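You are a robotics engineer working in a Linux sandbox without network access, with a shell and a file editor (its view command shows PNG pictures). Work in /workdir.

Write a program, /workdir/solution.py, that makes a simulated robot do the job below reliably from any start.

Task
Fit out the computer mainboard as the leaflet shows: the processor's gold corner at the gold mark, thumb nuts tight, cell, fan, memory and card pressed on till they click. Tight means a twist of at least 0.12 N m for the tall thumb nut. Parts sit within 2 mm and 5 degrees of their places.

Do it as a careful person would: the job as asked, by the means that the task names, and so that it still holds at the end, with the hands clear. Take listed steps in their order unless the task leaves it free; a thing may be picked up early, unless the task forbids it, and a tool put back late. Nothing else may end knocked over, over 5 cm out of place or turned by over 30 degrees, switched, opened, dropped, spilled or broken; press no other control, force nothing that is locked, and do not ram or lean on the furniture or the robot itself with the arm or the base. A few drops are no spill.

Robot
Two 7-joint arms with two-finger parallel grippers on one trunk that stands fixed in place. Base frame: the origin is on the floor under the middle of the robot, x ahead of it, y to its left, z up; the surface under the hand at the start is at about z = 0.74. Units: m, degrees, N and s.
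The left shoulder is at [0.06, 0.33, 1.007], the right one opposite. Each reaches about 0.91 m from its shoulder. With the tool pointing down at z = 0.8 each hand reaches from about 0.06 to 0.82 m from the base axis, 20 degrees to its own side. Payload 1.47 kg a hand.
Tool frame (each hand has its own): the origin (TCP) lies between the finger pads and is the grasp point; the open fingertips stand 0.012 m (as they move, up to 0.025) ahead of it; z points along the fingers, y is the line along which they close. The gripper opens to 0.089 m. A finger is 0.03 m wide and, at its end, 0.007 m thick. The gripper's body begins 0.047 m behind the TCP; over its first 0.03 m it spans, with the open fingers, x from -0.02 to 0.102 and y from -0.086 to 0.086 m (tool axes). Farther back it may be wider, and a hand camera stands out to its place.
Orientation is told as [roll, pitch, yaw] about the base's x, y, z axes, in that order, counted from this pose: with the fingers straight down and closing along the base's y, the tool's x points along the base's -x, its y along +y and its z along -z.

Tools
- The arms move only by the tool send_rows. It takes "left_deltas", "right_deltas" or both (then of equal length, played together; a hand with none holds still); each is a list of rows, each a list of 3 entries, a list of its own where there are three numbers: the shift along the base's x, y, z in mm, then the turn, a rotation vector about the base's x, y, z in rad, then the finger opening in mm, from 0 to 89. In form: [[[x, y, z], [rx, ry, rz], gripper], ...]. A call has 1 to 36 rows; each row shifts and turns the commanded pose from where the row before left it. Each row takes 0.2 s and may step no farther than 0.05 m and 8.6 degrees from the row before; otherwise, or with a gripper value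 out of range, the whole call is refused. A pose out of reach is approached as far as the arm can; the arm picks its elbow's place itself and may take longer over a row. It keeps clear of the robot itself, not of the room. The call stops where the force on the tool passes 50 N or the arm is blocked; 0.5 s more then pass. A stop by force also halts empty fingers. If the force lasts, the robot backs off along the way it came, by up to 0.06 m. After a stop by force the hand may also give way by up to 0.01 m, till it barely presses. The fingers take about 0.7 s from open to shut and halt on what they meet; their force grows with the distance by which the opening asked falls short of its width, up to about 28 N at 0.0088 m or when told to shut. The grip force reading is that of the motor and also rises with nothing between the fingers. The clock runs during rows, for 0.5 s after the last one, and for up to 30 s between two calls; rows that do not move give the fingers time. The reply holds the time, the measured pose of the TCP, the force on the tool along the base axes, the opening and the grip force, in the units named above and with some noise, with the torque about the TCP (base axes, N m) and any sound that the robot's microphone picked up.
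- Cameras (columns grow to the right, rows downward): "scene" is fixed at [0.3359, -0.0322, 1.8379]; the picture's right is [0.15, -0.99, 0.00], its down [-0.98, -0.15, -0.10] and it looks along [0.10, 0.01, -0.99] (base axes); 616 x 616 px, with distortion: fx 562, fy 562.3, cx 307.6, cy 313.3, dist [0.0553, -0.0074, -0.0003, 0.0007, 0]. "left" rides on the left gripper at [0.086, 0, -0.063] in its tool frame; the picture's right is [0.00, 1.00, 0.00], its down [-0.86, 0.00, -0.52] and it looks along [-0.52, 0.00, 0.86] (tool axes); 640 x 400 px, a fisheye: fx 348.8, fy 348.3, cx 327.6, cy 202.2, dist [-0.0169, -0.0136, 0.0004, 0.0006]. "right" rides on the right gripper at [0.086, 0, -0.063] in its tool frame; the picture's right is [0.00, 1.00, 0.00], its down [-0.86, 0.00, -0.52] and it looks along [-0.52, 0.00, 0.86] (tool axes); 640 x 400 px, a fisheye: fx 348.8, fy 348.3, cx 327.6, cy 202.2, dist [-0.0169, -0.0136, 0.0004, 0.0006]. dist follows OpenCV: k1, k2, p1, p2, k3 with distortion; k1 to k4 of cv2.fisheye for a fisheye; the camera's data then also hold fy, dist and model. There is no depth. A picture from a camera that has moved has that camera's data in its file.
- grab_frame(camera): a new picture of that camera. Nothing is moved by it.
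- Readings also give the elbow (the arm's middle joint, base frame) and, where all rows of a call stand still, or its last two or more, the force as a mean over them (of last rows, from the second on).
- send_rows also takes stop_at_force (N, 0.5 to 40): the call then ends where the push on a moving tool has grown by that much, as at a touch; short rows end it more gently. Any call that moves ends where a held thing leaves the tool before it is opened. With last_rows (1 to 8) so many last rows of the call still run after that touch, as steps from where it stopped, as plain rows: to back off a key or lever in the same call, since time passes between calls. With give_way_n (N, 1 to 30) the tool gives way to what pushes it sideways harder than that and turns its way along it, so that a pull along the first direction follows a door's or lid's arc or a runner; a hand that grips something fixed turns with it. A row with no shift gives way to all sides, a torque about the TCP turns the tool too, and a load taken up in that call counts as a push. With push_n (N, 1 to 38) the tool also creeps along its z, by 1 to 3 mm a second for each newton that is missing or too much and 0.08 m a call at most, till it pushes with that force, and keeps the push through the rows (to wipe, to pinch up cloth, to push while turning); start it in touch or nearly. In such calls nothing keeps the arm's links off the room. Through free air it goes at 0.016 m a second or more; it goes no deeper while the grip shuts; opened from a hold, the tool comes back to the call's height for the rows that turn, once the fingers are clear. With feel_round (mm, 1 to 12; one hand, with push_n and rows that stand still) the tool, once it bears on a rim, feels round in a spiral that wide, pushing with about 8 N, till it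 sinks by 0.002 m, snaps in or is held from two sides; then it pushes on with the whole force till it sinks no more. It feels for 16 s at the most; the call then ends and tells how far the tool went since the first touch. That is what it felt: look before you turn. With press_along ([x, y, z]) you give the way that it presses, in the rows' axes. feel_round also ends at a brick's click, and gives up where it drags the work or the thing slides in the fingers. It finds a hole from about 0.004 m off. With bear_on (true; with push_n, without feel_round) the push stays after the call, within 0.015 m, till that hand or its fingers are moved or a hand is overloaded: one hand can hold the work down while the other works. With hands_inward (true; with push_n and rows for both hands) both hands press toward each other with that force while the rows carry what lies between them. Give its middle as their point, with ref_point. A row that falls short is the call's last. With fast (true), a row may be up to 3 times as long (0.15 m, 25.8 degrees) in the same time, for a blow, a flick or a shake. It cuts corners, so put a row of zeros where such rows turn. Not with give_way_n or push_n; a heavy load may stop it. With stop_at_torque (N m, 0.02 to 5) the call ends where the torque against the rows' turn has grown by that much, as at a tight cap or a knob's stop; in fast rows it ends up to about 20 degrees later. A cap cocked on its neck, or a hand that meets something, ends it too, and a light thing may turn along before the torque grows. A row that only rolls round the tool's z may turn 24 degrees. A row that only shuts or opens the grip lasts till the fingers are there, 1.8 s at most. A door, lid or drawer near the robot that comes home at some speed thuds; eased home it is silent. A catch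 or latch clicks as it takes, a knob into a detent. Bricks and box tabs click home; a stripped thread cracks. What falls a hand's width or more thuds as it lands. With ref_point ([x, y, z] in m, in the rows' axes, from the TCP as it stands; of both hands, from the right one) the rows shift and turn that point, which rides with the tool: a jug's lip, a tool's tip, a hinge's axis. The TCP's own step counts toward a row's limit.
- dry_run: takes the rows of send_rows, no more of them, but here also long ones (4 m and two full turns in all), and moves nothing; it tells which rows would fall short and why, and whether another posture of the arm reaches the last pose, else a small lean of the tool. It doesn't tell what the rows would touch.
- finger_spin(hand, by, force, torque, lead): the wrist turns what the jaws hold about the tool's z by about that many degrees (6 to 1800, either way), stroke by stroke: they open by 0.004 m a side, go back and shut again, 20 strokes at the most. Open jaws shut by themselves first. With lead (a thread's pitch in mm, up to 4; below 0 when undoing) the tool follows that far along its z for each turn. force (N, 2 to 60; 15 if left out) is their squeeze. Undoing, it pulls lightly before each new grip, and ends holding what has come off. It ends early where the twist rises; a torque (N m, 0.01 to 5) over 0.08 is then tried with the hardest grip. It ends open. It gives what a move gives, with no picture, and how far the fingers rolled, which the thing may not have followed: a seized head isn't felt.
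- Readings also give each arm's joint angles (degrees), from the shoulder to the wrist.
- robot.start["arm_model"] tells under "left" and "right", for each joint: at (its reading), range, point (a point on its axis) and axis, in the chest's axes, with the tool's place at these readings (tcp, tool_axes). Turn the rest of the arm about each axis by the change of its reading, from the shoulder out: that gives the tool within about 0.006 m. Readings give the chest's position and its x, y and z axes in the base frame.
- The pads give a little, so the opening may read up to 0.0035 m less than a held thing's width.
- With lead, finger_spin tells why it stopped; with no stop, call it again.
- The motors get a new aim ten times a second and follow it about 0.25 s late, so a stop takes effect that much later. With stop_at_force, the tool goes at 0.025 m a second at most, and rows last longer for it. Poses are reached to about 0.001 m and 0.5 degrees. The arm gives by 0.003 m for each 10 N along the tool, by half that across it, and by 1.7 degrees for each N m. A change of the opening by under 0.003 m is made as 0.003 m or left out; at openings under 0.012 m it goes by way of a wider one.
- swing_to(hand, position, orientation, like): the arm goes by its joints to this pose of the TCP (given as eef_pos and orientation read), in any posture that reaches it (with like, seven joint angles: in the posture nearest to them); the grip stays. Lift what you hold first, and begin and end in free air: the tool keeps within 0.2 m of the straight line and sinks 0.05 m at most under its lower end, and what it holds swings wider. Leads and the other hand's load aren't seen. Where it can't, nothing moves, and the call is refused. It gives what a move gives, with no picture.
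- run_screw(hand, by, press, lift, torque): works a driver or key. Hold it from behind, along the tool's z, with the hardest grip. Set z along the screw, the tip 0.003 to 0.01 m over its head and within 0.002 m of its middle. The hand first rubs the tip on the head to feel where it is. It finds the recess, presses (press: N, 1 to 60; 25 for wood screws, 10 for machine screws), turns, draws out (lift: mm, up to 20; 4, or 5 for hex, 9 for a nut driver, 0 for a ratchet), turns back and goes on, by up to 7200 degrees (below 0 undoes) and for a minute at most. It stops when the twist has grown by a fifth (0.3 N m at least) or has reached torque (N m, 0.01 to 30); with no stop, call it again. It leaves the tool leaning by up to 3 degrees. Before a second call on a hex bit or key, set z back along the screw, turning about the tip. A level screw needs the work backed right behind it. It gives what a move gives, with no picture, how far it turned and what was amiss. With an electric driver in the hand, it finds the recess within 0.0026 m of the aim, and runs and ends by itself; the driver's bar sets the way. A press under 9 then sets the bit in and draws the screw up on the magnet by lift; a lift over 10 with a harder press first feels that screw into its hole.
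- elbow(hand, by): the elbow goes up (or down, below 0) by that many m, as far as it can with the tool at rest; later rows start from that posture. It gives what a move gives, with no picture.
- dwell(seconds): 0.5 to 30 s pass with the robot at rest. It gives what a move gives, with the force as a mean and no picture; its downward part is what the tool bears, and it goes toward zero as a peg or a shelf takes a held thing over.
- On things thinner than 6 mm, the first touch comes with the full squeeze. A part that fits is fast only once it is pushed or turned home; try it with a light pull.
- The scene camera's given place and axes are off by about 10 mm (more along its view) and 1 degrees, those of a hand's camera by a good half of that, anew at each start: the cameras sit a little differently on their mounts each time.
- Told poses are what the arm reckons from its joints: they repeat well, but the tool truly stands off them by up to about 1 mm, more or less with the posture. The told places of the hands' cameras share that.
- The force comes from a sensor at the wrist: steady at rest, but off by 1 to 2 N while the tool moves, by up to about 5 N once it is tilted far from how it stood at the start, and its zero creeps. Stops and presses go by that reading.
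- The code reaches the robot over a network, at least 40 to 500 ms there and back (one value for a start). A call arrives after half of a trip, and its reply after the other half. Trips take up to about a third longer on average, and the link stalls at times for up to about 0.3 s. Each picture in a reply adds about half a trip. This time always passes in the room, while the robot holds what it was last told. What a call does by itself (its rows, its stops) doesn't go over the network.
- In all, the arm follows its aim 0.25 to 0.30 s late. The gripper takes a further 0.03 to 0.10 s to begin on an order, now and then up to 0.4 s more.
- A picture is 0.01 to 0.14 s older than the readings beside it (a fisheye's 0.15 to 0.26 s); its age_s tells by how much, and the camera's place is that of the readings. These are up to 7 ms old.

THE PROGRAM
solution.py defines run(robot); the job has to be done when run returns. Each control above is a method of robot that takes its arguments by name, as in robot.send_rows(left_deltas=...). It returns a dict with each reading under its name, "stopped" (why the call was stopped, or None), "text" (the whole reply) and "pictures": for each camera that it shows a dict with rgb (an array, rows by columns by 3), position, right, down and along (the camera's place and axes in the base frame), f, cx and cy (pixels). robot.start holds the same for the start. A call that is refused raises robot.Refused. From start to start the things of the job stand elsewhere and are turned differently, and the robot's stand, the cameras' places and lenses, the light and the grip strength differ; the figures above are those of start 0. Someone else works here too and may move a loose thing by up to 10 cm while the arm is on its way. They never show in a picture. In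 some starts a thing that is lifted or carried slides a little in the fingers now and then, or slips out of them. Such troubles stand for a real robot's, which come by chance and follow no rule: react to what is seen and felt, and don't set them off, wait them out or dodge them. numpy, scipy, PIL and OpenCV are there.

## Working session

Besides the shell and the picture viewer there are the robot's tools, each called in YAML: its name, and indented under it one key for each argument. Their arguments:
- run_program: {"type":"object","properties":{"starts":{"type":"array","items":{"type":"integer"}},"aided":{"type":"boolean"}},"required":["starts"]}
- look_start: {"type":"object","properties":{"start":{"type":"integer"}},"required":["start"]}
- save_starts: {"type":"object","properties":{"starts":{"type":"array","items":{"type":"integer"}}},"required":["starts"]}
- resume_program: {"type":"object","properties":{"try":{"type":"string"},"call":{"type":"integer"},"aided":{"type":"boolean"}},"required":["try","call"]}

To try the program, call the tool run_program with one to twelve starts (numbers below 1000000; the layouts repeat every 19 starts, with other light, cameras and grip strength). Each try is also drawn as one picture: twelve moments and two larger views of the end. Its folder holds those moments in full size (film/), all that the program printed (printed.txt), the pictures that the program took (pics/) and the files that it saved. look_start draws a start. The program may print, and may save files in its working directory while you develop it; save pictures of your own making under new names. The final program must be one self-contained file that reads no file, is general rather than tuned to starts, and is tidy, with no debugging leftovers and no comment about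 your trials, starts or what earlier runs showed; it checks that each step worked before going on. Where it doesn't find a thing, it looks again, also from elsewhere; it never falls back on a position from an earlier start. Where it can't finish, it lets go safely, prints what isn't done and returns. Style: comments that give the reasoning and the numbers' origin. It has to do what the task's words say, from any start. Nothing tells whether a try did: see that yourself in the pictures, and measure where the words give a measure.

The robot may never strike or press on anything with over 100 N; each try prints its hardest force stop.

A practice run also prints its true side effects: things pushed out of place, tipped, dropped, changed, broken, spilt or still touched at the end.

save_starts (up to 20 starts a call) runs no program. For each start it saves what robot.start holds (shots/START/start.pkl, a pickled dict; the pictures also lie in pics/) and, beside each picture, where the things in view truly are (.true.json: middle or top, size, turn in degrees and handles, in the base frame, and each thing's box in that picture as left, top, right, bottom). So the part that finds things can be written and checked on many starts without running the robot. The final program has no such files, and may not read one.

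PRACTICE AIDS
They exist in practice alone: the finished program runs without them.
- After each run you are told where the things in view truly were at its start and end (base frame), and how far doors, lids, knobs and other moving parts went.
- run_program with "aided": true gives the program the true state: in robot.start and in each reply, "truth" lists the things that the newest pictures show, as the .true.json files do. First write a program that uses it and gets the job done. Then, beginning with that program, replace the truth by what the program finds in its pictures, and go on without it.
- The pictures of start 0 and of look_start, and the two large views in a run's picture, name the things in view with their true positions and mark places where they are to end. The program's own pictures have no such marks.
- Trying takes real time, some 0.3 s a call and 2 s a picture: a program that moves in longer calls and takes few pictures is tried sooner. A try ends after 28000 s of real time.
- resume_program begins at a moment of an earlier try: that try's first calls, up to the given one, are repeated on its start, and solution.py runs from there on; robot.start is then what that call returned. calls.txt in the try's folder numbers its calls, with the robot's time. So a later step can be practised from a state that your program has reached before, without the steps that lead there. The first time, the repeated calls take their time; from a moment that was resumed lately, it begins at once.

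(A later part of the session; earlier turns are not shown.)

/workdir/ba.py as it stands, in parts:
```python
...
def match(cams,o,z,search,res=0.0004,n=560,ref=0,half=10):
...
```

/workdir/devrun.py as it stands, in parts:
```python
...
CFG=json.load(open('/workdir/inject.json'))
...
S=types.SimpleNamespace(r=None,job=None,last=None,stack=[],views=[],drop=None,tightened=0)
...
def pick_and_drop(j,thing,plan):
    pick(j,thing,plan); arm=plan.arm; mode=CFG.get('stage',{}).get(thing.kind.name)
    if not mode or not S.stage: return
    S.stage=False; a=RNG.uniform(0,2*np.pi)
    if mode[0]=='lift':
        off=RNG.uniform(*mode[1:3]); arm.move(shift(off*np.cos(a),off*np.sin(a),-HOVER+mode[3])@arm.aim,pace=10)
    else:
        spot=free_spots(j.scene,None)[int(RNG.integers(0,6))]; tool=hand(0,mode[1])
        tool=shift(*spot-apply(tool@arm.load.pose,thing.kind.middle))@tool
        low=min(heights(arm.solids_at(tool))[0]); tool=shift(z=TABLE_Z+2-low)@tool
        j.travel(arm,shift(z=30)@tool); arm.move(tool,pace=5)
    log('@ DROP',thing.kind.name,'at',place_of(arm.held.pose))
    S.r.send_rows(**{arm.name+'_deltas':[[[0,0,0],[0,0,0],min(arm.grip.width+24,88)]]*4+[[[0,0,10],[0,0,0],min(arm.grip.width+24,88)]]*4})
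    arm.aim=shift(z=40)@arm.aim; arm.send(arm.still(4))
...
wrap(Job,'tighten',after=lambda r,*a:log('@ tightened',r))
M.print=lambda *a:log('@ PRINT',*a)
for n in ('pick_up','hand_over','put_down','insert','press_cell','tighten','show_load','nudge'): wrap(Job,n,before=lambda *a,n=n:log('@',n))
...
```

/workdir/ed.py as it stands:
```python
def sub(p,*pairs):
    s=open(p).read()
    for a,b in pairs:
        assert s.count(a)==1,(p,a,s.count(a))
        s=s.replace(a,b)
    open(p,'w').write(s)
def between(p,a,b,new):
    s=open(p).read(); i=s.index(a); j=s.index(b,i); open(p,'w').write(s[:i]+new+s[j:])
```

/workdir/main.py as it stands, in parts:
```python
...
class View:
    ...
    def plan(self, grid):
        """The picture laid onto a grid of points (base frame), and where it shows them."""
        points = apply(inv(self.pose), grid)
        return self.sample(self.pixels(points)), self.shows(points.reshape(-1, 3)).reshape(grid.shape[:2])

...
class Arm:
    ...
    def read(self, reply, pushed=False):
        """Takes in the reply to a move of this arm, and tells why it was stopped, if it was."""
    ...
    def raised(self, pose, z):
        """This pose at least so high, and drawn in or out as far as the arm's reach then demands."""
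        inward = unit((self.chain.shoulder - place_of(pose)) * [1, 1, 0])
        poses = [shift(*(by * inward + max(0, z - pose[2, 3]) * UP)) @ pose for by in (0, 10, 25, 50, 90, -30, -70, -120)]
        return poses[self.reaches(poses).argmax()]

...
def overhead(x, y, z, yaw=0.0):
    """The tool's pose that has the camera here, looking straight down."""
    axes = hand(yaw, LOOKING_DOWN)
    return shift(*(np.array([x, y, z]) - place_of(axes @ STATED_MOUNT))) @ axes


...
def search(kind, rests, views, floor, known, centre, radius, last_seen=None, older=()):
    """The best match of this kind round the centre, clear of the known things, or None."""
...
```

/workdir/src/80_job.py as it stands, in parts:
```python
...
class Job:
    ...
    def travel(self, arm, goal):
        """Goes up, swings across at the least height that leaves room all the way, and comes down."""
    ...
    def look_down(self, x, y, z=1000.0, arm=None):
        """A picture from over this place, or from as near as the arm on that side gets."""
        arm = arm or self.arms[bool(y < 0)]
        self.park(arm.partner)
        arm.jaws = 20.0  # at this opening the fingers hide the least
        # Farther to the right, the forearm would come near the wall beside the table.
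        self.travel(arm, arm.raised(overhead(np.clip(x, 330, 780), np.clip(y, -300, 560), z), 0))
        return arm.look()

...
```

```bash
cd /workdir && ./lg 29_211 | awk '/PLAN processor/{p=1} p{print} /@ insert/{if(p)exit}' | grep -v -E '^#[0-9]+ . swing' | cut -c1-190 | head -36; G='^@ (PLAN|hold|hand|put|IN PL|setback|DROP|note)' W=150 ./lg 29_211 | tail -32;  grep -c hand_over runs/029*/log.txt
```

```text
@ PLAN processor [609.3 204.1 753.5] left g6(F w30 c0.7) cost 4.5 to [-18. 32. 3.1] 0s 12:51:11
@ pick_up
#92 L 3 [0. -0. 0.] g34.2 -> [564.6,208.8,848.3] [0.0,3.9,89.7] F [0.1,0.4,-0.3] T [-0.07,0.02,0.0] o34.0 0.1 
#94 L 5 [44.9 -5.3 -24.8] g34.2 -> [609.2,203.3,823.4] [0.0,3.9,89.7] F [0.4,0.3,0.0] T [-0.06,0.07,0.0] o34.0 0.0 
@ examine processor [609.5 204.5 751.2] yaw -90.2 tilt 0.1 share 0.86 ev 197 rest 0 TRUE-mid [0.5 0.5 -0.4] tilt 0 yaw -90.0 moved [0.2 0.4 -0.] 1s
#96 L 3 [0.3 0.8 -9.9] g34.2 -> [609.4,204.5,813.6] [0.0,3.9,89.7] F [-0.1,0.0,-0.3] T [0.0,0.0,0.0] o34.0 0.1 
#97 L 12 [0.1 -0.4 -27.1] g34.2 {'F': 5} -> [609.5,204.4,786.6] [0.0,3.9,89.7] F [0.4,-0.1,0.0] T [0.01,0.06,0.01] o34.0 0.1 
#98 L 18 [0. -0.3 -9.6] g34.2 {'F': 3} -> [609.7,204.6,777.6] [0.0,3.9,89.7] F [0.6,0.3,0.5] T [-0.05,0.06,0.0] o34.0 0.4 
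#99 L 3 [0 0 0] g20.2 -> [610.8,203.8,781.4] [-0.4,3.8,89.7] F [-0.3,-0.1,1.1] T [-0.02,0.02,0.01] o19.6 0.1 ['stopped in row 3 (left hand): the held thing left the tool'] 
@ hold False 19.6 of 30.2 
@ release 
#100 L 3 [0 0 0] g34.2 -> [610.9,203.9,781.4] [-0.3,3.8,89.7] F [0.0,0.2,-0.1] T [-0.03,0.01,0.01] o34.4 0.0 
#101 L 4 [-1.3 0.3 42.1] g34.2 -> [610.3,204.2,822.7] [0.1,4.1,89.7] F [0.2,0.3,-0.4] T [-0.04,0.04,0.01] o34.4 0.1 
@ setback the fingers did not get hold of the processor
@ PRINT the fingers did not get hold of the processor; trying again
@ seek processor [609.5 204.5 753.4]
#103 L 3 [-0. 0. 0.] g20.0 -> [547.6,254.1,881.6] [-0.2,31.0,179.9] F [0.3,0.0,-0.5] T [-0.03,-0.04,0.0] o19.6 0.0 
#106 L 3 [-0. 0. -0.] g20.0 -> [547.9,154.7,881.8] [0.1,30.9,179.9] F [0.3,0.2,-0.7] T [-0.05,-0.08,-0.01] o19.6 0.0 
@ note True processor [615.1 203.8 751.5] yaw -90.5 tilt 0.0 share 0.89 ev 208 rest 1 TRUE-mid [0.9 1.2 -0.7] tilt 0 yaw -90.0
@ PLAN processor [615.1 203.8 753.7] left g18(F w30 c0.7) cost 3.8 to [-18. 32. 3.1] 0s 12:51:38
@ pick_up
#109 L 3 [-0. -0. -0.] g34.2 -> [610.4,158.6,848.6] [0.1,4.1,179.6] F [0.1,0.0,-0.5] T [-0.01,0.0,0.01] o34.4 0.0 
#111 L 5 [5.3 45. -24.8] g34.2 -> [615.5,203.4,823.5] [0.1,4.0,179.5] F [-0.1,0.3,-0.2] T [-0.04,-0.03,0.01] o34.4 0.0 
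@ examine processor [615.3 204. 750.9] yaw -90.4 tilt 0.0 share 0.80 ev 348 rest 1 TRUE-mid [0.7 1. -0.1] tilt 0 yaw -90.0 moved [0.2 0.3 -0.6] 1s
#113 L 3 [0.2 0.6 -10.4] g34.2 -> [615.1,204.8,813.0] [0.1,4.0,179.5] F [0.3,0.0,-0.6] T [0.0,0.04,0.01] o34.4 0.1 
#114 L 11 [0.6 -0.8 -26.9] g34.2 {'F': 5} -> [616.5,203.9,786.1] [-0.4,4.1,179.5] F [0.0,0.4,-0.4] T [-0.08,-0.02,-0.01] o34.4 0.1 
#115 L 18 [-0.8 0.1 -9.5] g34.2 {'F': 3} -> [616.5,203.4,777.3] [0.1,3.9,179.5] F [0.6,0.0,1.3] T [0.0,0.06,0.0] o34.4 0.3 
#116 L 3 [0 0 0] g20.2 -> [616.7,203.2,778.4] [0.0,3.9,179.5] F [-0.3,0.2,3.8] T [0.0,0.08,0.0] o30.1 23.3 
@ hold True 30.1 of 30.2 [-1. 0. 0.2]
#117 L 7 [0. 0. 20.] g20.2 {'F': 10} -> [616.7,203.4,796.5] [0.1,3.9,179.5] F [0.1,0.1,-1.0] T [-0.02,0.01,0.0] o30.1 23.1 
#118 L 3 [0. 0. 25.] g20.2 -> [616.8,203.1,821.5] [0.0,3.9,179.5] F [0.2,0.0,-0.9] T [0.0,0.02,0.01] o30.1 23.0 
@ insert
@ PLAN spacer [512.9 179.7 746.2] left g0(F w12 c0.0) cost 0.3 to [19.5 -5.5 4.] 1s 12:53:01
@ hold True 11.2 of 12.0 [0.6 0. -0.]
@ IN PLACE spacer True [-0.1 0.1 0.1 0. -0. -0.] 40/56 TRUE-mid [0.5 0.6 -0.3] tilt 0 yaw -31.0
@ PLAN spacer [496.1 39.8 746.1] left g0(F w12 c0.0) cost 2.5 to [-55.5 -5.5 4.] 0s 12:53:43
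@ hold True 12.1 of 12.0 [0.4 0. 0.3]
@ DROP spacer at [445.3 39.7 752.3]
@ setback the spacer has slipped out of the fingers
@ note True spacer [449.5 41.2 740.2] yaw -1.1 tilt 0.0 share 0.91 ev 65 rest 1 TRUE-mid [-0.5 0.8 -0.2] tilt 0 yaw 80.0
@ PLAN spacer [449.5 41.2 746.2] left g0(F w12 c0.0) cost 2.5 to [-55.5 -5.5 4.] 0s 12:54:22
@ hold True 11.2 of 12.0 [0.3 0. -0.2]
@ IN PLACE spacer True [0.3 0.1 0.1 0. 0. 0.] 36/56 TRUE-mid [0.6 0.3 -0.2] tilt 0 yaw 109.0
@ note True spacer [537.2 297.1 740.] yaw -1.0 tilt 0.0 share 0.73 ev 52 rest 1 TRUE-mid [-0.2 0.9 -0.] tilt 0 yaw 118.0
@ note True spacer [396.7 52.4 745.5] yaw 94.0 tilt 88.3 share 0.69 ev 46 rest 2 TRUE-mid [-0.7 0.6 0.4] tilt 90 yaw -90.0
@ PLAN spacer [537.2 297.1 746.] left g8(F w12 c2.7) cost 5.6 to [19.5 69.5 4.] 11s 12:56:08
@ hold True 11.5 of 12.0 [0.5 0. -0.2]
@ DROP spacer at [343.8 -119.6 745.5]
@ setback the spacer has slipped out of the fingers
@ setback the right arm has no free way
@ note True spacer [347. -118.6 740.] yaw 0.2 tilt 0.0 share 0.95 ev 35 rest 1 TRUE-mid [-0. -0.4 -0.] tilt 0 yaw 79.0
@ PLAN spacer [347. -118.6 746.] left g8(F w12 c2.7) cost 5.6 to [19.5 69.5 4.] 6s 12:56:55
@ hold True 11.5 of 12.0 [0.1 0. -0.7]
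@ IN PLACE spacer True [0.6 -0.5 -0. 0. 0. 0.] 40/56 TRUE-mid [0.9 -0.3 -0.5] tilt 0 yaw 106.0
@ PLAN spacer [396.7 58.4 745.6] right g25(O w12 c0.0) > g22(F w12 c5.3) cost 14.4 to [-55.5 69.5 4.] 5s 12:57:45
@ setback the spacer lies otherwise than it seemed
@ PLAN spacer [396.5 58.7 745.8] right g25(O w12 c0.0) > g22(F w12 c5.3) cost 14.4 to [-55.5 69.5 4.] 5s 12:58:02
@ hold True 12.1 of 12.0 [0.5 -0. -0.4]
@ DROP spacer at [443.6 19.9 755.3]
@ setback the spacer has slipped out of the fingers
@ note True spacer [433.2 21.6 740.3] yaw 0.1 tilt 0.0 share 0.94 ev 68 rest 1 TRUE-mid [-0.2 0.4 -0.3] tilt 180 yaw -170.0
@ PLAN spacer [433.2 21.6 746.3] left g8(F w12 c2.7) cost 8.1 to [-55.5 69.5 4.] 1s 12:58:46
@ hold True 11.5 of 12.0 [-0.5 0. 0.4]
@ IN PLACE spacer True [-0.1 -0. 0. 0. -0. -0.] 38/56 TRUE-mid [0.1 -0.1 -0.6] tilt 180 yaw 120.0
runs/029_start211/log.txt:0
runs/029_start212/log.txt:0
runs/029_start217/log.txt:0
runs/029_start222/log.txt:0
```

```bash
cd /workdir && cat > hs.py <<'E'
import re,glob,sys,collections
kind=sys.argv[1]
for f in sorted(glob.glob('runs/0%s_start*/log.txt'%sys.argv[2])):
    L=open(f).read().split('\n'); cur=None
    for i,l in enumerate(L):
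        m=re.match(r'@ PLAN (.*?) \[(.*?)\] (\w+) (g\d+\(.*?\))',l)
        if m: cur=m.groups()
        if l.startswith('@ hold') and cur and cur[0]==kind:
            prev=[x for x in L[i-3:i] if x.startswith('#')][-2:]
            def pz(x):
                m=re.search(r'-> \[([^\]]*)\] \[([^\]]*)\] F \[([^\]]*)\].* o([\d.]+) ([\d.]+)',x); p=[float(v) for v in m.group(1).split(',')]; F=[float(v) for v in m.group(3).split(',')]
                return '%.1f Fz %.1f o%s g%s'%(p[2],F[2],m.group(4),m.group(5))
            nxt=' '.join(x for x in L[i+1:i+8] if 'setback' in x)
            print(f.split('/')[1],cur[3],'z',cur[1].split()[-1],'|',*[pz(x)+' |' for x in prev],l[7:22],'SLIP' if 'slipped' in nxt and not any('DROP' in x for x in L[i+1:i+8]) else '')
E
python3 hs.py processor '2[1-9]' | awk '{ if ($0 ~ /False|SLIP|c0.7|c1.3|c2.7/) print; n++; if ($0 ~ /c0.0/) z++ } END {print n, z}'
```

```text
022_start2 g4(w30 c1.3) z 753.8 | 777.7 Fz 1.6 o34.3 g1.1 | 778.2 Fz 4.0 o30.0 g25.8 | True 30.0 of 30 
023_start1 g14(F w30 c2.7) z 778.8 | 801.8 Fz 1.2 o34.5 g0.8 | 802.3 Fz 2.1 o30.0 g24.8 | True 30.0 of 30 
024_start101 g8(F w30 c0.0) z 753.8 | 776.5 Fz 2.9 o34.0 g0.4 | 776.8 Fz 3.5 o33.2 g27.5 | False 33.2 of 3 
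024_start109 g8(F w30 c0.0) z 745.4 | 768.9 Fz 2.2 o35.5 g2.3 | 769.9 Fz 5.1 o19.6 g0.0 | False 19.6 of 3 
024_start109 g8(F w30 c0.0) z 745.8 | 768.5 Fz 2.4 o35.5 g2.5 | 769.8 Fz 4.6 o19.9 g0.6 | False 19.9 of 3 
024_start109 g12(F w30 c1.3) z 745.6 | 771.2 Fz 1.6 o34.0 g0.2 | 771.8 Fz 3.9 o19.9 g0.0 | False 19.9 of 3 
024_start109 g8(F w30 c0.0) z 745.6 | 769.1 Fz 2.1 o35.5 g3.1 | 770.1 Fz 3.6 o20.4 g0.4 | False 20.4 of 3 
024_start109 g8(F w30 c0.0) z 745.7 | 769.2 Fz 0.6 o34.3 g0.1 | 769.8 Fz 1.2 o20.4 g0.0 | False 20.4 of 3 
024_start109 g8(F w30 c0.0) z 745.3 | 769.1 Fz 0.7 o34.3 g0.0 | 769.4 Fz 1.9 o19.9 g0.1 | False 19.9 of 3 
024_start109 g8(F w30 c0.0) z 745.5 | 769.0 Fz 2.4 o34.3 g1.4 | 769.6 Fz 2.7 o19.9 g0.1 | False 19.9 of 3 
024_start109 g8(F w30 c0.0) z 744.8 | 768.3 Fz 1.1 o35.2 g1.2 | 769.4 Fz 3.7 o20.8 g1.2 | False 20.8 of 3 
024_start112 g12(F w30 c1.3) z 778.4 | 798.6 Fz 2.3 o36.0 g16.4 | 799.3 Fz 3.0 o33.6 g25.7 | False 33.6 of 3 
024_start112 g12(F w30 c1.3) z 778.7 | 798.9 Fz 0.0 o34.4 g0.6 | 799.7 Fz 1.1 o30.0 g20.9 | True 30.0 of 30 
024_start113 g8(F w30 c0.0) z 745.7 | 769.5 Fz 2.0 o34.0 g0.9 | 770.4 Fz 4.1 o20.0 g0.3 | False 20.0 of 3 
024_start113 g4(F w30 c1.3) z 745.6 | 771.6 Fz 2.2 o34.0 g0.7 | 772.3 Fz 4.0 o20.0 g0.1 | False 20.0 of 3 
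024_start113 g8(F w30 c0.0) z 745. | 769.3 Fz 0.6 o34.0 g0.2 | 770.0 Fz 1.6 o20.0 g0.0 | False 20.0 of 3 
024_start113 g8(F w30 c0.0) z 745.8 | 768.7 Fz 1.7 o35.2 g2.3 | 769.8 Fz 3.2 o20.0 g0.8 | False 20.0 of 3 
024_start113 g8(F w30 c0.0) z 744.7 | 768.6 Fz 2.0 o35.2 g1.8 | 769.9 Fz 4.4 o19.6 g0.1 | False 19.6 of 3 
024_start113 g8(F w30 c0.0) z 744.5 | 769.5 Fz 0.8 o34.0 g0.0 | 770.2 Fz 1.8 o20.4 g0.9 | False 20.4 of 3 
024_start97 g12(F w30 c1.3) z 753.6 | 779.2 Fz -0.1 o33.9 g0.1 | 779.6 Fz 0.4 o30.0 g24.8 | True 30.0 of 30 
025_start113 g94(O w38 c1.3) z 744.9 | 770.3 Fz 0.2 o49.2 g0.0 | 770.4 Fz 0.1 o37.4 g25.0 | True 37.4 of 37 
025_start113 g94(O w38 c1.3) z 744.9 | 900.9 Fz 0.6 o48.8 g0.0 | 900.8 Fz 0.6 o37.4 g22.3 | True 37.4 of 37 
025_start97 g16(F w30 c1.3) z 753.8 | 778.8 Fz 2.1 o33.9 g0.3 | 779.6 Fz 3.3 o30.0 g25.4 | True 30.0 of 30 
025_start97 g5(M w30 c1.3) z 764.7 | 788.4 Fz 1.2 o33.9 g0.4 | 788.9 Fz 2.5 o30.0 g26.8 | True 30.0 of 30 
025_start97 g16(F w30 c1.3) z 742.4 | 768.4 Fz 0.0 o34.5 g0.6 | 768.5 Fz 2.1 o30.0 g26.7 | True 30.0 of 30 
028_start192 g16(F w30 c1.3) z 753.4 | 778.2 Fz 1.4 o34.8 g1.4 | 779.1 Fz 2.7 o30.0 g24.2 | True 30.0 of 30 
028_start192 g16(F w30 c1.3) z 753.9 | 778.8 Fz 0.5 o34.0 g0.1 | 779.4 Fz 1.8 o30.0 g21.9 | True 30.0 of 30 SLIP
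028_start192 g16(F w30 c1.3) z 752.6 | 778.1 Fz 2.4 o34.8 g0.5 | 778.7 Fz 3.7 o30.0 g24.2 | True 30.0 of 30 
029_start211 g6(F w30 c0.7) z 753.5 | 777.6 Fz 0.5 o34.0 g0.4 | 781.4 Fz 1.1 o19.6 g0.1 | False 19.6 of 3 
029_start211 g18(F w30 c0.7) z 753.7 | 777.3 Fz 1.3 o34.4 g0.3 | 778.4 Fz 3.8 o30.1 g23.3 | True 30.1 of 30 
81 64
```

```bash
cd /workdir && python3 - <<'E'
from ed import *
sub('devrun.py',("    if not mode or not S.stage: return\n","    if 'stage_n' in CFG:\n        S.stage=CFG['stage_n']>0 and not plan.handover and plan.final; CFG['stage_n']-=S.stage\n    if not mode or not S.stage: return\n"))
sub('devrun.py',("M.print=lambda","M.ATTEMPTS+=CFG.get('stage_n',0)\nM.print=lambda"))
E
echo '{"p":0,"skip":true,"stage_n":6,"stage":{"spacer":["tip",60]},"order":[[["spacer",4]]]}' > inject.json
```

```text
(no output)
```

run_program:
  starts: [213,220]
  aided: true

```text
start 213: the program ran to its end; ended at 984 s after 500 calls; force stops 0; side effects: none; picture: runs/030_start213/film.png
truly, at the start (base frame, m): computer mainboard middle [0.618, 0.015, 0.761], turned -90.0 degrees; processor middle [0.525, 0.223, 0.753], turned -66.0 degrees; finned heat sink middle [0.503, -0.2, 0.759], turned -153.0 degrees; nylon spacer middle [0.756, -0.002, 0.746], turned -3.0 degrees; nylon spacer middle [0.633, 0.376, 0.75], turned -153.0 degrees; nylon spacer middle [0.649, 0.311, 0.75], turned 45.0 degrees; nylon spacer middle [0.474, 0.103, 0.746], turned -14.0 degrees; coin cell middle [0.489, 0.3, 0.753], turned -66.0 degrees; tall thumb nut middle [0.759, 0.37, 0.747], turned 37.0 degrees; tall thumb nut middle [0.797, 0.248, 0.748], turned 53.0 degrees; tall thumb nut middle [0.682, 0.322, 0.749], turned 145.0 degrees; tall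 thumb nut middle [0.673, 0.265, 0.752], turned -118.0 degrees; square fan middle [0.402, -0.313, 0.747], turned -34.0 degrees; memory stick middle [0.679, -0.155, 0.761], turned -96.0 degrees; memory stick middle [0.674, -0.197, 0.761], turned -96.0 degrees; network card middle [0.69, -0.301, 0.752], turned -110.0 degrees
truly, at the end (base frame, m): computer mainboard middle [0.618, 0.015, 0.761], turned -90.0 degrees; processor middle [0.525, 0.223, 0.753], turned -66.0 degrees; finned heat sink middle [0.503, -0.2, 0.759], turned -153.0 degrees; nylon spacer middle [0.613, 0.071, 0.762], turned 97.0 degrees; nylon spacer middle [0.612, -0.005, 0.762], turned -68.0 degrees; nylon spacer middle [0.688, 0.071, 0.762], turned -113.0 degrees; nylon spacer middle [0.688, -0.004, 0.762], turned 67.0 degrees; coin cell middle [0.489, 0.3, 0.753], turned -66.0 degrees; tall thumb nut middle [0.759, 0.37, 0.747], turned 37.0 degrees; tall thumb nut middle [0.797, 0.248, 0.748], turned 53.0 degrees; tall thumb nut middle [0.682, 0.322, 0.749], turned 164.0 degrees; tall thumb nut middle [0.672, 0.266, 0.751], turned 177.0 degrees; square fan middle [0.402, -0.313, 0.747], turned -34.0 degrees; memory stick middle [0.679, -0.155, 0.761], turned -96.0 degrees; memory stick middle [0.674, -0.197, 0.761], turned -96.0 degrees; network card middle [0.69, -0.301, 0.752], turned -110.0 degrees

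start 220: the program ran to its end; ended at 821 s after 442 calls; force stops 0; side effects: none; picture: runs/030_start220/film.png
truly, at the start (base frame, m): computer mainboard middle [0.618, 0.015, 0.761], turned -90.0 degrees; processor middle [0.56, 0.205, 0.753], turned -90.0 degrees; finned heat sink middle [0.429, -0.093, 0.759], turned -154.0 degrees; nylon spacer middle [0.446, 0.132, 0.746], turned -149.0 degrees; nylon spacer middle [0.472, 0.071, 0.746], turned -99.0 degrees; nylon spacer middle [0.705, 0.345, 0.75], turned 127.0 degrees; nylon spacer middle [0.763, 0.071, 0.746], turned -134.0 degrees; coin cell middle [0.56, 0.29, 0.753], turned -90.0 degrees; tall thumb nut middle [0.771, 0.333, 0.748], turned -174.0 degrees; tall thumb nut middle [0.696, 0.284, 0.766], turned 90.0 degrees; tall thumb nut middle [0.808, 0.274, 0.748], turned -113.0 degrees; tall thumb nut middle [0.762, 0.12, 0.747], turned -113.0 degrees; square fan middle [0.447, -0.282, 0.747], turned -68.0 degrees; memory stick middle [0.613, -0.154, 0.761], turned -70.0 degrees; memory stick middle [0.627, -0.194, 0.761], turned -70.0 degrees; network card middle [0.69, -0.293, 0.752], turned -47.0 degrees
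truly, at the end (base frame, m): computer mainboard middle [0.618, 0.015, 0.761], turned -90.0 degrees; processor middle [0.56, 0.205, 0.753], turned -90.0 degrees; finned heat sink middle [0.429, -0.093, 0.759], turned -154.0 degrees; nylon spacer middle [0.687, 0.07, 0.762], turned -112.0 degrees; nylon spacer middle [0.613, 0.07, 0.762], turned -157.0 degrees; nylon spacer middle [0.613, -0.004, 0.762], turned 145.0 degrees; nylon spacer middle [0.688, -0.005, 0.762], turned 69.0 degrees; coin cell middle [0.56, 0.29, 0.753], turned -90.0 degrees; tall thumb nut middle [0.771, 0.333, 0.748], turned -174.0 degrees; tall thumb nut middle [0.696, 0.284, 0.766], turned 90.0 degrees; tall thumb nut middle [0.808, 0.274, 0.748], turned -113.0 degrees; tall thumb nut middle [0.762, 0.12, 0.747], turned -113.0 degrees; square fan middle [0.447, -0.282, 0.747], turned -68.0 degrees; memory stick middle [0.613, -0.154, 0.761], turned -70.0 degrees; memory stick middle [0.627, -0.194, 0.761], turned -70.0 degrees; network card middle [0.69, -0.293, 0.752], turned -47.0 degrees
```

```bash
cd /workdir; python3 sm.py 30; for s in 213 220; do G='^@ (PLAN|hold F|hand_o|put|setback|DROP|lowered True|load2)' W=170 ./lg 30_$s | tail -32; done
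```

```text
== 030_start213 
  #109 DROP spacer at [425.4 -19.6 753.1] SLIP#111 
  #138 DROP spacer at [385.1 79.8 753. ] SLIP#140 
  #162 DROP spacer at [ 344.5 -139.5 746.2] SLIP#164 nowayx3 stage SLIP#192 +spacerx2 oth +spacer 
  #424 DROP spacer at [424.8 0.1 750.8] SLIP#426 gone oth +spacer 
  END left: {'processor': 1, 'cell': 1, 'heat sink': 1, 'thumb nut': 4, 'fan': 1, 'memory stick': 2, 'card': 1} calls 500 781 s wall, 103 s cpu 278 MB
== 030_start220 
  #109 DROP spacer at [365.5 59.9 753.8] SLIP#111 
  #136 DROP spacer at [404.9 200.4 752.9] SLIP#138 
  #161 DROP spacer at [444.8 59.9 751.5] SLIP#163 
  #184 DROP spacer at [345.5 0.1 753.6] SLIP#186 
  #211 DROP spacer at [424.6 199.7 753.5] SLIP#213 
  #237 DROP spacer at [445.3 99.9 752.8] SLIP#239 +spacerx4 
  END left: {'processor': 1, 'cell': 1, 'heat sink': 1, 'thumb nut': 4, 'fan': 1, 'memory stick': 2, 'card': 1} calls 442 661 s wall, 62 s cpu 224 MB
@ setback the right arm has no free way
@ setback the right arm has no free way
@ PLAN spacer [755.8 -2.1 745.7] right g8(F w12 c2.7) cost 5.6 to [19.5 69.5 4.] 1s 13:06:32
@ setback the right arm has no free way
@ put_down
@ setback the spacer has slipped out of the fingers
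@ PLAN spacer [416.3 -24.1 746.] left g25(O w12 c0.0) > g16(F w12 c4.0) cost 8.5 to [19.5 69.5 4.] 6s 13:07:39
@ hand_over
@ load2 [-0. 0. 0.] [-0. -0. 0.] 26/26 foot [14.6 -198.1 78.3] yaw 0.1 tilt 45.1 TRUE-mid [-0.8 -0. 0.1] tilt 45 yaw -17.0
@ load2 [0.3 -0. -0.] [0. -0.4 -0.] 29/32 foot [14.8 -197.3 78.1] yaw -0.0 tilt 45.5 TRUE-mid [-0.7 0.2 0.3] tilt 45 yaw -17.0
@ PLAN spacer [377.4 82.5 746.] left g25(O w12 c0.0) > g16(F w12 c4.0) cost 8.5 to [19.5 -5.5 4.] 8s 13:08:53
@ hand_over
@ load2 [-0. 0. -0.] [0. -0. -0.] 22/23 foot [14.1 -198.4 79.1] yaw -0.2 tilt 44.7 TRUE-mid [-0.1 1. 0.1] tilt 45 yaw -169.0
@ load2 [0.5 -0. 0.2] [-0. -0.3 -0.] 29/32 foot [14.2 -198.4 78.7] yaw -0.1 tilt 45.0 TRUE-mid [-1.1 1.1 0.6] tilt 45 yaw -169.0
@ PLAN spacer [489.7 172.1 746.] left g84(S w12 c4.0) STAGE cost 21.0 to [14.3 -204.7 -10.3] 7s 13:09:57
@ setback the spacer lies otherwise than it seemed
@ PLAN spacer [489.6 173.7 746.1] left g24(O w12 c0.0) > g16(F w12 c4.0) cost 7.8 to [-55.5 -5.5 4.] 1s 13:10:08
@ hand_over
@ load2 [-0.1 -0. 0.2] [0. 0.1 -0.] 44/48 foot [13.5 -198.3 78.5] yaw -0.3 tilt 44.5 TRUE-mid [-0.4 0.4 -0.1] tilt 135 yaw 14.0
@ load2 [0. -0. -0.3] [0. 0.1 -0.] 33/33 foot [13.5 -198.2 78.8] yaw 100.8 tilt 44.4 TRUE-mid [-0.5 0.4 -0.4] tilt 135 yaw 14.0
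@ lowered True [-55.8 -4.8 25.1] yaw 180.0 tilt 0.5
@ PLAN spacer [346.9 -138.8 746.] left g6(F w12 c1.3) cost 3.5 to [-55.5 69.5 4.] 12s 13:12:16
@ DROP spacer at [424.8 0.1 750.8]
@ setback the spacer has slipped out of the fingers
@ PLAN spacer [416.4 7.2 746.1] right g25(O w12 c0.0) > g16(F w12 c4.0) cost 7.3 to [-55.5 69.5 4.] 0s 13:12:58
@ setback the spacer is not where it was
@ PLAN spacer [358.9 -58.9 746.] right g25(O w12 c0.0) > g16(F w12 c4.0) cost 8.5 to [-55.5 69.5 4.] 0s 13:13:18
@ setback the spacer lies otherwise than it seemed
@ PLAN spacer [359.6 -58.3 745.8] right g25(O w12 c0.0) > g16(F w12 c4.0) cost 8.5 to [-55.5 69.5 4.] 0s 13:13:26
@ hand_over
@ load2 [0.1 -0. -0.2] [-0. -0.1 0.] 18/26 foot [14.5 -198.9 80.3] yaw 180.0 tilt 43.9 TRUE-mid [-1. -1.4 -0.] tilt 45 yaw 40.0
@ load2 [-0.3 -0. -0.6] [-0. -0.5 -0.] 32/33 foot [14.3 -199.2 81.4] yaw 180.0 tilt 44.4 TRUE-mid [0.2 -0.7 -0.1] tilt 45 yaw 40.0
@ DROP spacer at [404.9 200.4 752.9]
@ setback the spacer has slipped out of the fingers
@ PLAN spacer [762.5 72.8 746.1] left g6(F w12 c1.3) cost 3.4 to [19.5 69.5 4.] 1s 13:05:39
@ DROP spacer at [444.8 59.9 751.5]
@ setback the spacer has slipped out of the fingers
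@ PLAN spacer [704.4 346.2 750.1] left g0(F w12 c0.0) cost 1.3 to [19.5 -5.5 4.] 1s 13:06:15
@ DROP spacer at [345.5 0.1 753.6]
@ setback the spacer has slipped out of the fingers
@ PLAN spacer [403.5 200.4 746.] left g0(F w12 c0.0) cost 0.3 to [19.5 -5.5 4.] 1s 13:06:59
@ DROP spacer at [424.6 199.7 753.5]
@ setback the spacer has slipped out of the fingers
@ PLAN spacer [448.5 61.8 746.2] left g0(F w12 c0.0) cost 0.3 to [19.5 -5.5 4.] 1s 13:07:40
@ DROP spacer at [445.3 99.9 752.8]
@ setback the spacer has slipped out of the fingers
@ PLAN spacer [323. 0.1 745.7] left g0(F w12 c0.0) cost 0.3 to [19.5 -5.5 4.] 1s 13:08:12
@ PLAN spacer [414.5 211.6 745.9] left g25(O w12 c0.0) > g16(F w12 c4.0) cost 8.5 to [-55.5 -5.5 4.] 2s 13:08:46
@ hand_over
@ load2 [0. -0. 0.] [-0. -0.1 0.] 28/28 foot [15.4 -197.9 78.] yaw -0.3 tilt 44.8 TRUE-mid [-0.2 -1.3 0.3] tilt 45 yaw 17.0
@ load2 [-0.1 0. -0.5] [-0. -0.4 -0.] 28/32 foot [14.9 -197.6 78.4] yaw -0.3 tilt 45.2 TRUE-mid [-0.5 -0.7 -0.1] tilt 45 yaw 16.0
@ lowered True [-55.6 -4.9 24.3] yaw -179.7 tilt 0.1
@ PLAN spacer [355.2 71.8 746.] right g25(O w12 c0.0) > g16(F w12 c4.0) cost 8.5 to [-55.5 69.5 4.] 1s 13:09:51
@ hand_over
@ load2 [-0.1 0. 0.1] [0. 0. -0.] 21/29 foot [15.3 -198.3 78.3] yaw 179.7 tilt 45.3 TRUE-mid [-0.2 0.5 0.2] tilt 45 yaw 60.0
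@ load2 [-0.1 -0.1 -0.7] [0. -0.2 -0.] 31/32 foot [15. -197.6 78.9] yaw 179.8 tilt 45.4 TRUE-mid [0.1 0.2 -0.3] tilt 45 yaw 60.0
@ PLAN spacer [436.9 94.9 746.2] left g25(O w12 c0.0) > g16(F w12 c4.0) cost 8.8 to [19.5 69.5 4.] 0s 13:10:48
@ hand_over
@ load2 [-0. 0. 0.] [0. -0.1 -0.] 27/28 foot [15. -198.7 78.1] yaw -0.3 tilt 44.9 TRUE-mid [0.2 -0.4 -0.2] tilt 45 yaw -17.0
@ load2 [0.2 0. -0.2] [-0. -0.3 0.] 29/32 foot [15.2 -198.2 78.1] yaw -0.1 tilt 45.3 TRUE-mid [-0.3 -0.2 -0.2] tilt 45 yaw -17.0
@ lowered True [19.5 69.7 24.3] yaw 89.9 tilt 0.2
@ lowered True [19.3 69.4 23.7] yaw 89.9 tilt 0.2
@ load2 [0. -0. 0.] [0. 0.3 -0.] 31/32 foot [44.6 -167.1 76.] yaw 89.8 tilt 0.3 TRUE-mid [0.7 0.2 0.4] tilt 0 yaw 67.0
@ lowered True [19.6 69.6 24.1] yaw 90.3 tilt 0.3
```

```bash
cd /workdir && NOQ='s/x/x/' ./lg 30_213 | awk '/^#160 /{p=1} p{print} /^#196 /{exit}' | cut -c1-230
```

```text
#160 L swing -> [335.4,-166.7,998.7] [-0.3,60.1,179.8] F [-0.7,0.6,0.4] T [-0.04,0.01,-0.08] o11.2 22.9 q [77,12,3,113,-70,66,117] 
#161 L 8 [-14.6 26.2 -199.9] g2.0 -> [322.0,-139.7,798.7] [-0.4,60.1,179.8] F [-0.6,0.6,0.2] T [-0.04,-0.01,-0.08] o11.2 22.8 q [79,31,0,119,-82,60,145] 
#162 L 9 [-0. 0. -30.] g2.0 -> [322.1,-139.6,769.0] [-0.4,60.1,179.8] F [-0.7,0.5,0.5] T [-0.03,0.03,-0.07] o11.2 22.9 q [79,35,0,118,-84,59,148] 
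@ DROP spacer at [344.5 -139.5 746.2]
#163 L 8 [0 0 40] g36.0 -> [322.0,-139.2,808.8] [-0.5,60.0,179.7] F [-0.4,0.8,0.0] T [-0.05,-0.03,-0.11] o35.6 0.0 q [79,29,1,120,-82,60,143] 
#164 L 4 [0 0 0] g2.0 -> [322.1,-139.6,809.0] [-0.4,60.1,179.8] F [-0.5,0.8,0.3] T [-0.05,0.0,-0.11] o1.3 0.1 q [79,29,1,120,-82,60,144] 
@ setback the spacer has slipped out of the fingers
@ PRINT the spacer has slipped out of the fingers; trying again
@ seek spacer [340.4 -139.5 790.5]
#165 L swing -> [330.2,380.1,980.0] [-0.1,-0.1,179.9] F [-0.1,0.5,0.0] T [-0.09,-0.02,-0.02] o1.3 0.0 q [-11,-40,0,149,0,71,-11] 
#166 L 3 [-0. -0. 0.] g2.0 -> [330.4,380.0,980.1] [-0.1,-0.1,179.9] F [-0.2,0.5,0.3] T [-0.07,-0.03,-0.01] o1.3 0.0 q [-10,-40,0,149,0,71,-11] 
#167 swing_to REFUSED it found no way there; nothing moved
#168 R swing -> [320.2,-197.5,979.7] [-0.2,10.5,-176.6] F [-0.2,0.1,0.1] T [0.02,-0.04,0.0] o20.0 0.1 q [-11,-55,33,154,27,68,0] 
#169 R swing -> [293.5,-113.0,939.6] [0.1,20.3,-176.4] F [-0.1,-0.2,0.1] T [0.04,-0.04,0.0] o20.0 0.0 q [-8,-68,55,158,47,62,8] 
#170 swing_to REFUSED it found no way there; nothing moved
@ setback the right arm has no free way
#171 R 4 [51.6 47.2 0.1] g20.0 -> [344.7,-65.3,939.6] [0.0,20.2,-176.4] F [-0.2,-0.2,-0.2] T [0.03,-0.05,0.01] o20.0 0.0 q [-21,-56,64,147,48,54,8] 
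#172 swing_to REFUSED it found no way there; nothing moved
#173 R swing -> [326.2,-91.2,914.0] [0.3,22.7,-176.6] F [-0.2,-0.1,-0.3] T [0.04,-0.04,0.01] o20.0 0.1 q [-8,-52,60,157,42,43,14] 
#174 R swing -> [315.0,-128.8,893.8] [0.6,26.3,-178.0] F [0.1,-0.1,0.3] T [0.02,0.02,0.01] o20.0 0.0 q [-2,-57,60,166,46,39,15] 
#175 swing_to REFUSED it found no way there; nothing moved
@ setback the right arm has no free way
@ find spacer False 0s
@ PLAN spacer [755.8 -2.1 745.7] right g8(F w12 c2.7) cost 5.6 to [19.5 69.5 4.] 1s 13:06:32
@ pick_up
#176 R swing -> [773.8,-48.7,840.5] [0.1,15.9,-134.9] F [0.1,0.2,0.0] T [-0.02,-0.01,0.01] o20.0 0.1 q [19,62,1,47,6,56,-28] 
#177 R 3 [-0. 0. -0.] g24.0 -> [773.7,-48.3,840.3] [0.1,15.9,-134.9] F [-0.2,0.4,0.0] T [-0.04,-0.05,-0.01] o23.9 0.0 q [19,62,1,47,6,56,-28] 
#179 R 5 [-18.3 45.4 -22.3] g24.0 -> [755.2,-3.2,818.4] [0.1,15.9,-134.9] F [-0.4,0.5,-0.1] T [-0.06,-0.08,-0.02] o23.9 0.0 q [23,63,1,49,6,53,-24] 
@ examine spacer [756.3 -2.3 740.1] yaw 0.5 tilt 0.0 share 0.86 ev 59 rest 0 TRUE-mid [-0.3 0.3 -0.1] tilt 0 yaw -3.0 moved [0.5 -0.2 0.4] 0s
#181 R 3 [0.7 0.5 -9.5] g24.0 -> [756.0,-2.7,808.9] [0.1,15.9,-134.9] F [-0.3,0.1,-0.3] T [0.01,-0.07,0.0] o23.9 0.1 q [23,64,1,49,6,52,-24] 
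#182 R 12 [-0.1 -0. -27.] g24.0 {'F': 5} -> [756.1,-1.9,782.2] [0.1,15.9,-134.9] F [-0.2,0.2,-0.1] T [-0.02,-0.04,0.01] o23.9 0.0 q [23,66,1,49,6,50,-24] 
#183 R 16 [-0.2 -0.8 -8.3] g24.0 {'F': 3} -> [756.1,-3.2,773.2] [-0.4,16.0,-134.5] F [-0.2,0.5,-0.2] T [-0.05,-0.05,-0.01] o23.9 0.1 q [23,67,2,48,6,50,-26] 
#184 R 3 [0 0 0] g2.0 -> [756.1,-3.2,773.3] [-0.4,16.5,-134.5] F [-0.4,0.2,0.0] T [-0.01,-0.08,-0.01] o12.1 24.5 q [23,67,2,50,6,48,-26] 
@ hold True 12.1 of 12.0 [0.4 0. -0.5]
#185 R 7 [0. 0. 20.] g2.0 {'F': 10} -> [755.8,-3.6,792.9] [-0.4,16.5,-134.5] F [-0.2,0.4,-0.2] T [-0.04,-0.06,-0.01] o12.1 24.4 q [23,65,2,50,6,50,-26] 
#186 R 3 [0. 0. 25.] g2.0 -> [755.6,-3.8,818.5] [-0.3,16.3,-134.5] F [-0.6,0.2,-0.5] T [0.0,-0.12,-0.02] o12.1 24.4 q [23,63,2,50,6,53,-25] 
#187 R 4 [-0.3 -0.9 61.1] g2.0 -> [755.9,-4.5,879.6] [-0.3,16.3,-134.5] F [-0.4,0.3,-0.4] T [-0.02,-0.1,-0.01] o12.1 24.2 q [22,60,2,45,5,60,-24] 
#188 swing_to REFUSED it found no way there; nothing moved
#189 R swing -> [636.1,74.6,853.8] [14.8,10.2,-153.5] F [0.1,-0.1,0.0] T [0.03,0.01,-0.01] o12.1 24.6 q [40,49,0,65,-19,60,24] 
#190 R swing -> [504.7,132.7,860.9] [26.0,32.2,-163.9] F [0.0,-0.3,0.0] T [0.05,0.0,0.02] o8.5 2.1 q [58,38,0,88,-48,60,77] ['heard: thud'] 
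#191 swing_to REFUSED it found no way there; nothing moved
@ setback the right arm has no free way
@ PRINT the right arm has no free way; trying again
@ put_down
#192 R swing -> [504.5,133.0,860.4] [26.0,32.1,-163.8] F [0.0,-0.3,-0.2] T [0.05,-0.01,0.02] o2.3 0.1 q [58,38,0,88,-48,60,77] ['stopped (right hand): the held thing left the tool'] 
@ setback the spacer has slipped out of the fingers
@ PRINT the spacer has slipped out of the fingers; trying again
@ seek spacer [513.9 124. 836.5]
#193 R swing -> [329.8,-320.2,981.2] [0.2,0.1,-180.0] F [-0.2,0.0,-0.1] T [0.01,-0.04,0.01] o2.3 0.0 q [-13,-43,13,150,9,73,-7] 
#194 R 3 [-0. 0. 0.] g2.0 -> [329.8,-320.1,981.1] [0.1,0.1,-180.0] F [0.0,-0.1,-0.2] T [0.03,-0.01,0.0] o2.3 0.0 q [-13,-43,12,150,9,73,-7] 
#195 L swing -> [551.4,89.8,901.5] [-0.3,31.2,-179.9] F [-0.6,0.5,0.1] T [-0.08,-0.05,-0.05] o1.3 0.0 q [21,7,6,130,-45,21,66] 
#196 L 3 [0. 0. 0.] g20.0 -> [551.4,89.8,901.7] [0.2,30.9,-179.7] F [-0.3,0.4,0.2] T [-0.07,-0.02,-0.04] o20.0 0.0 q [21,7,7,130,-44,21,65] 
```

```bash
cd /workdir && python3 - <<'E'
from ed import *
sub('src/80_job.py',("""        # Farther to the right, the forearm would come near the wall beside the table.
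        self.travel(arm, arm.raised(overhead(np.clip(x, 330, 780)""","""        # Nearer, the wrist would meet the trunk, and farther to the right, the forearm the wall.
        self.travel(arm, arm.raised(overhead(np.clip(x, 360, 780)"""))
E
echo '{"p":0}' > inject.json; cp -r src src_031
```

```text
(no output)
```

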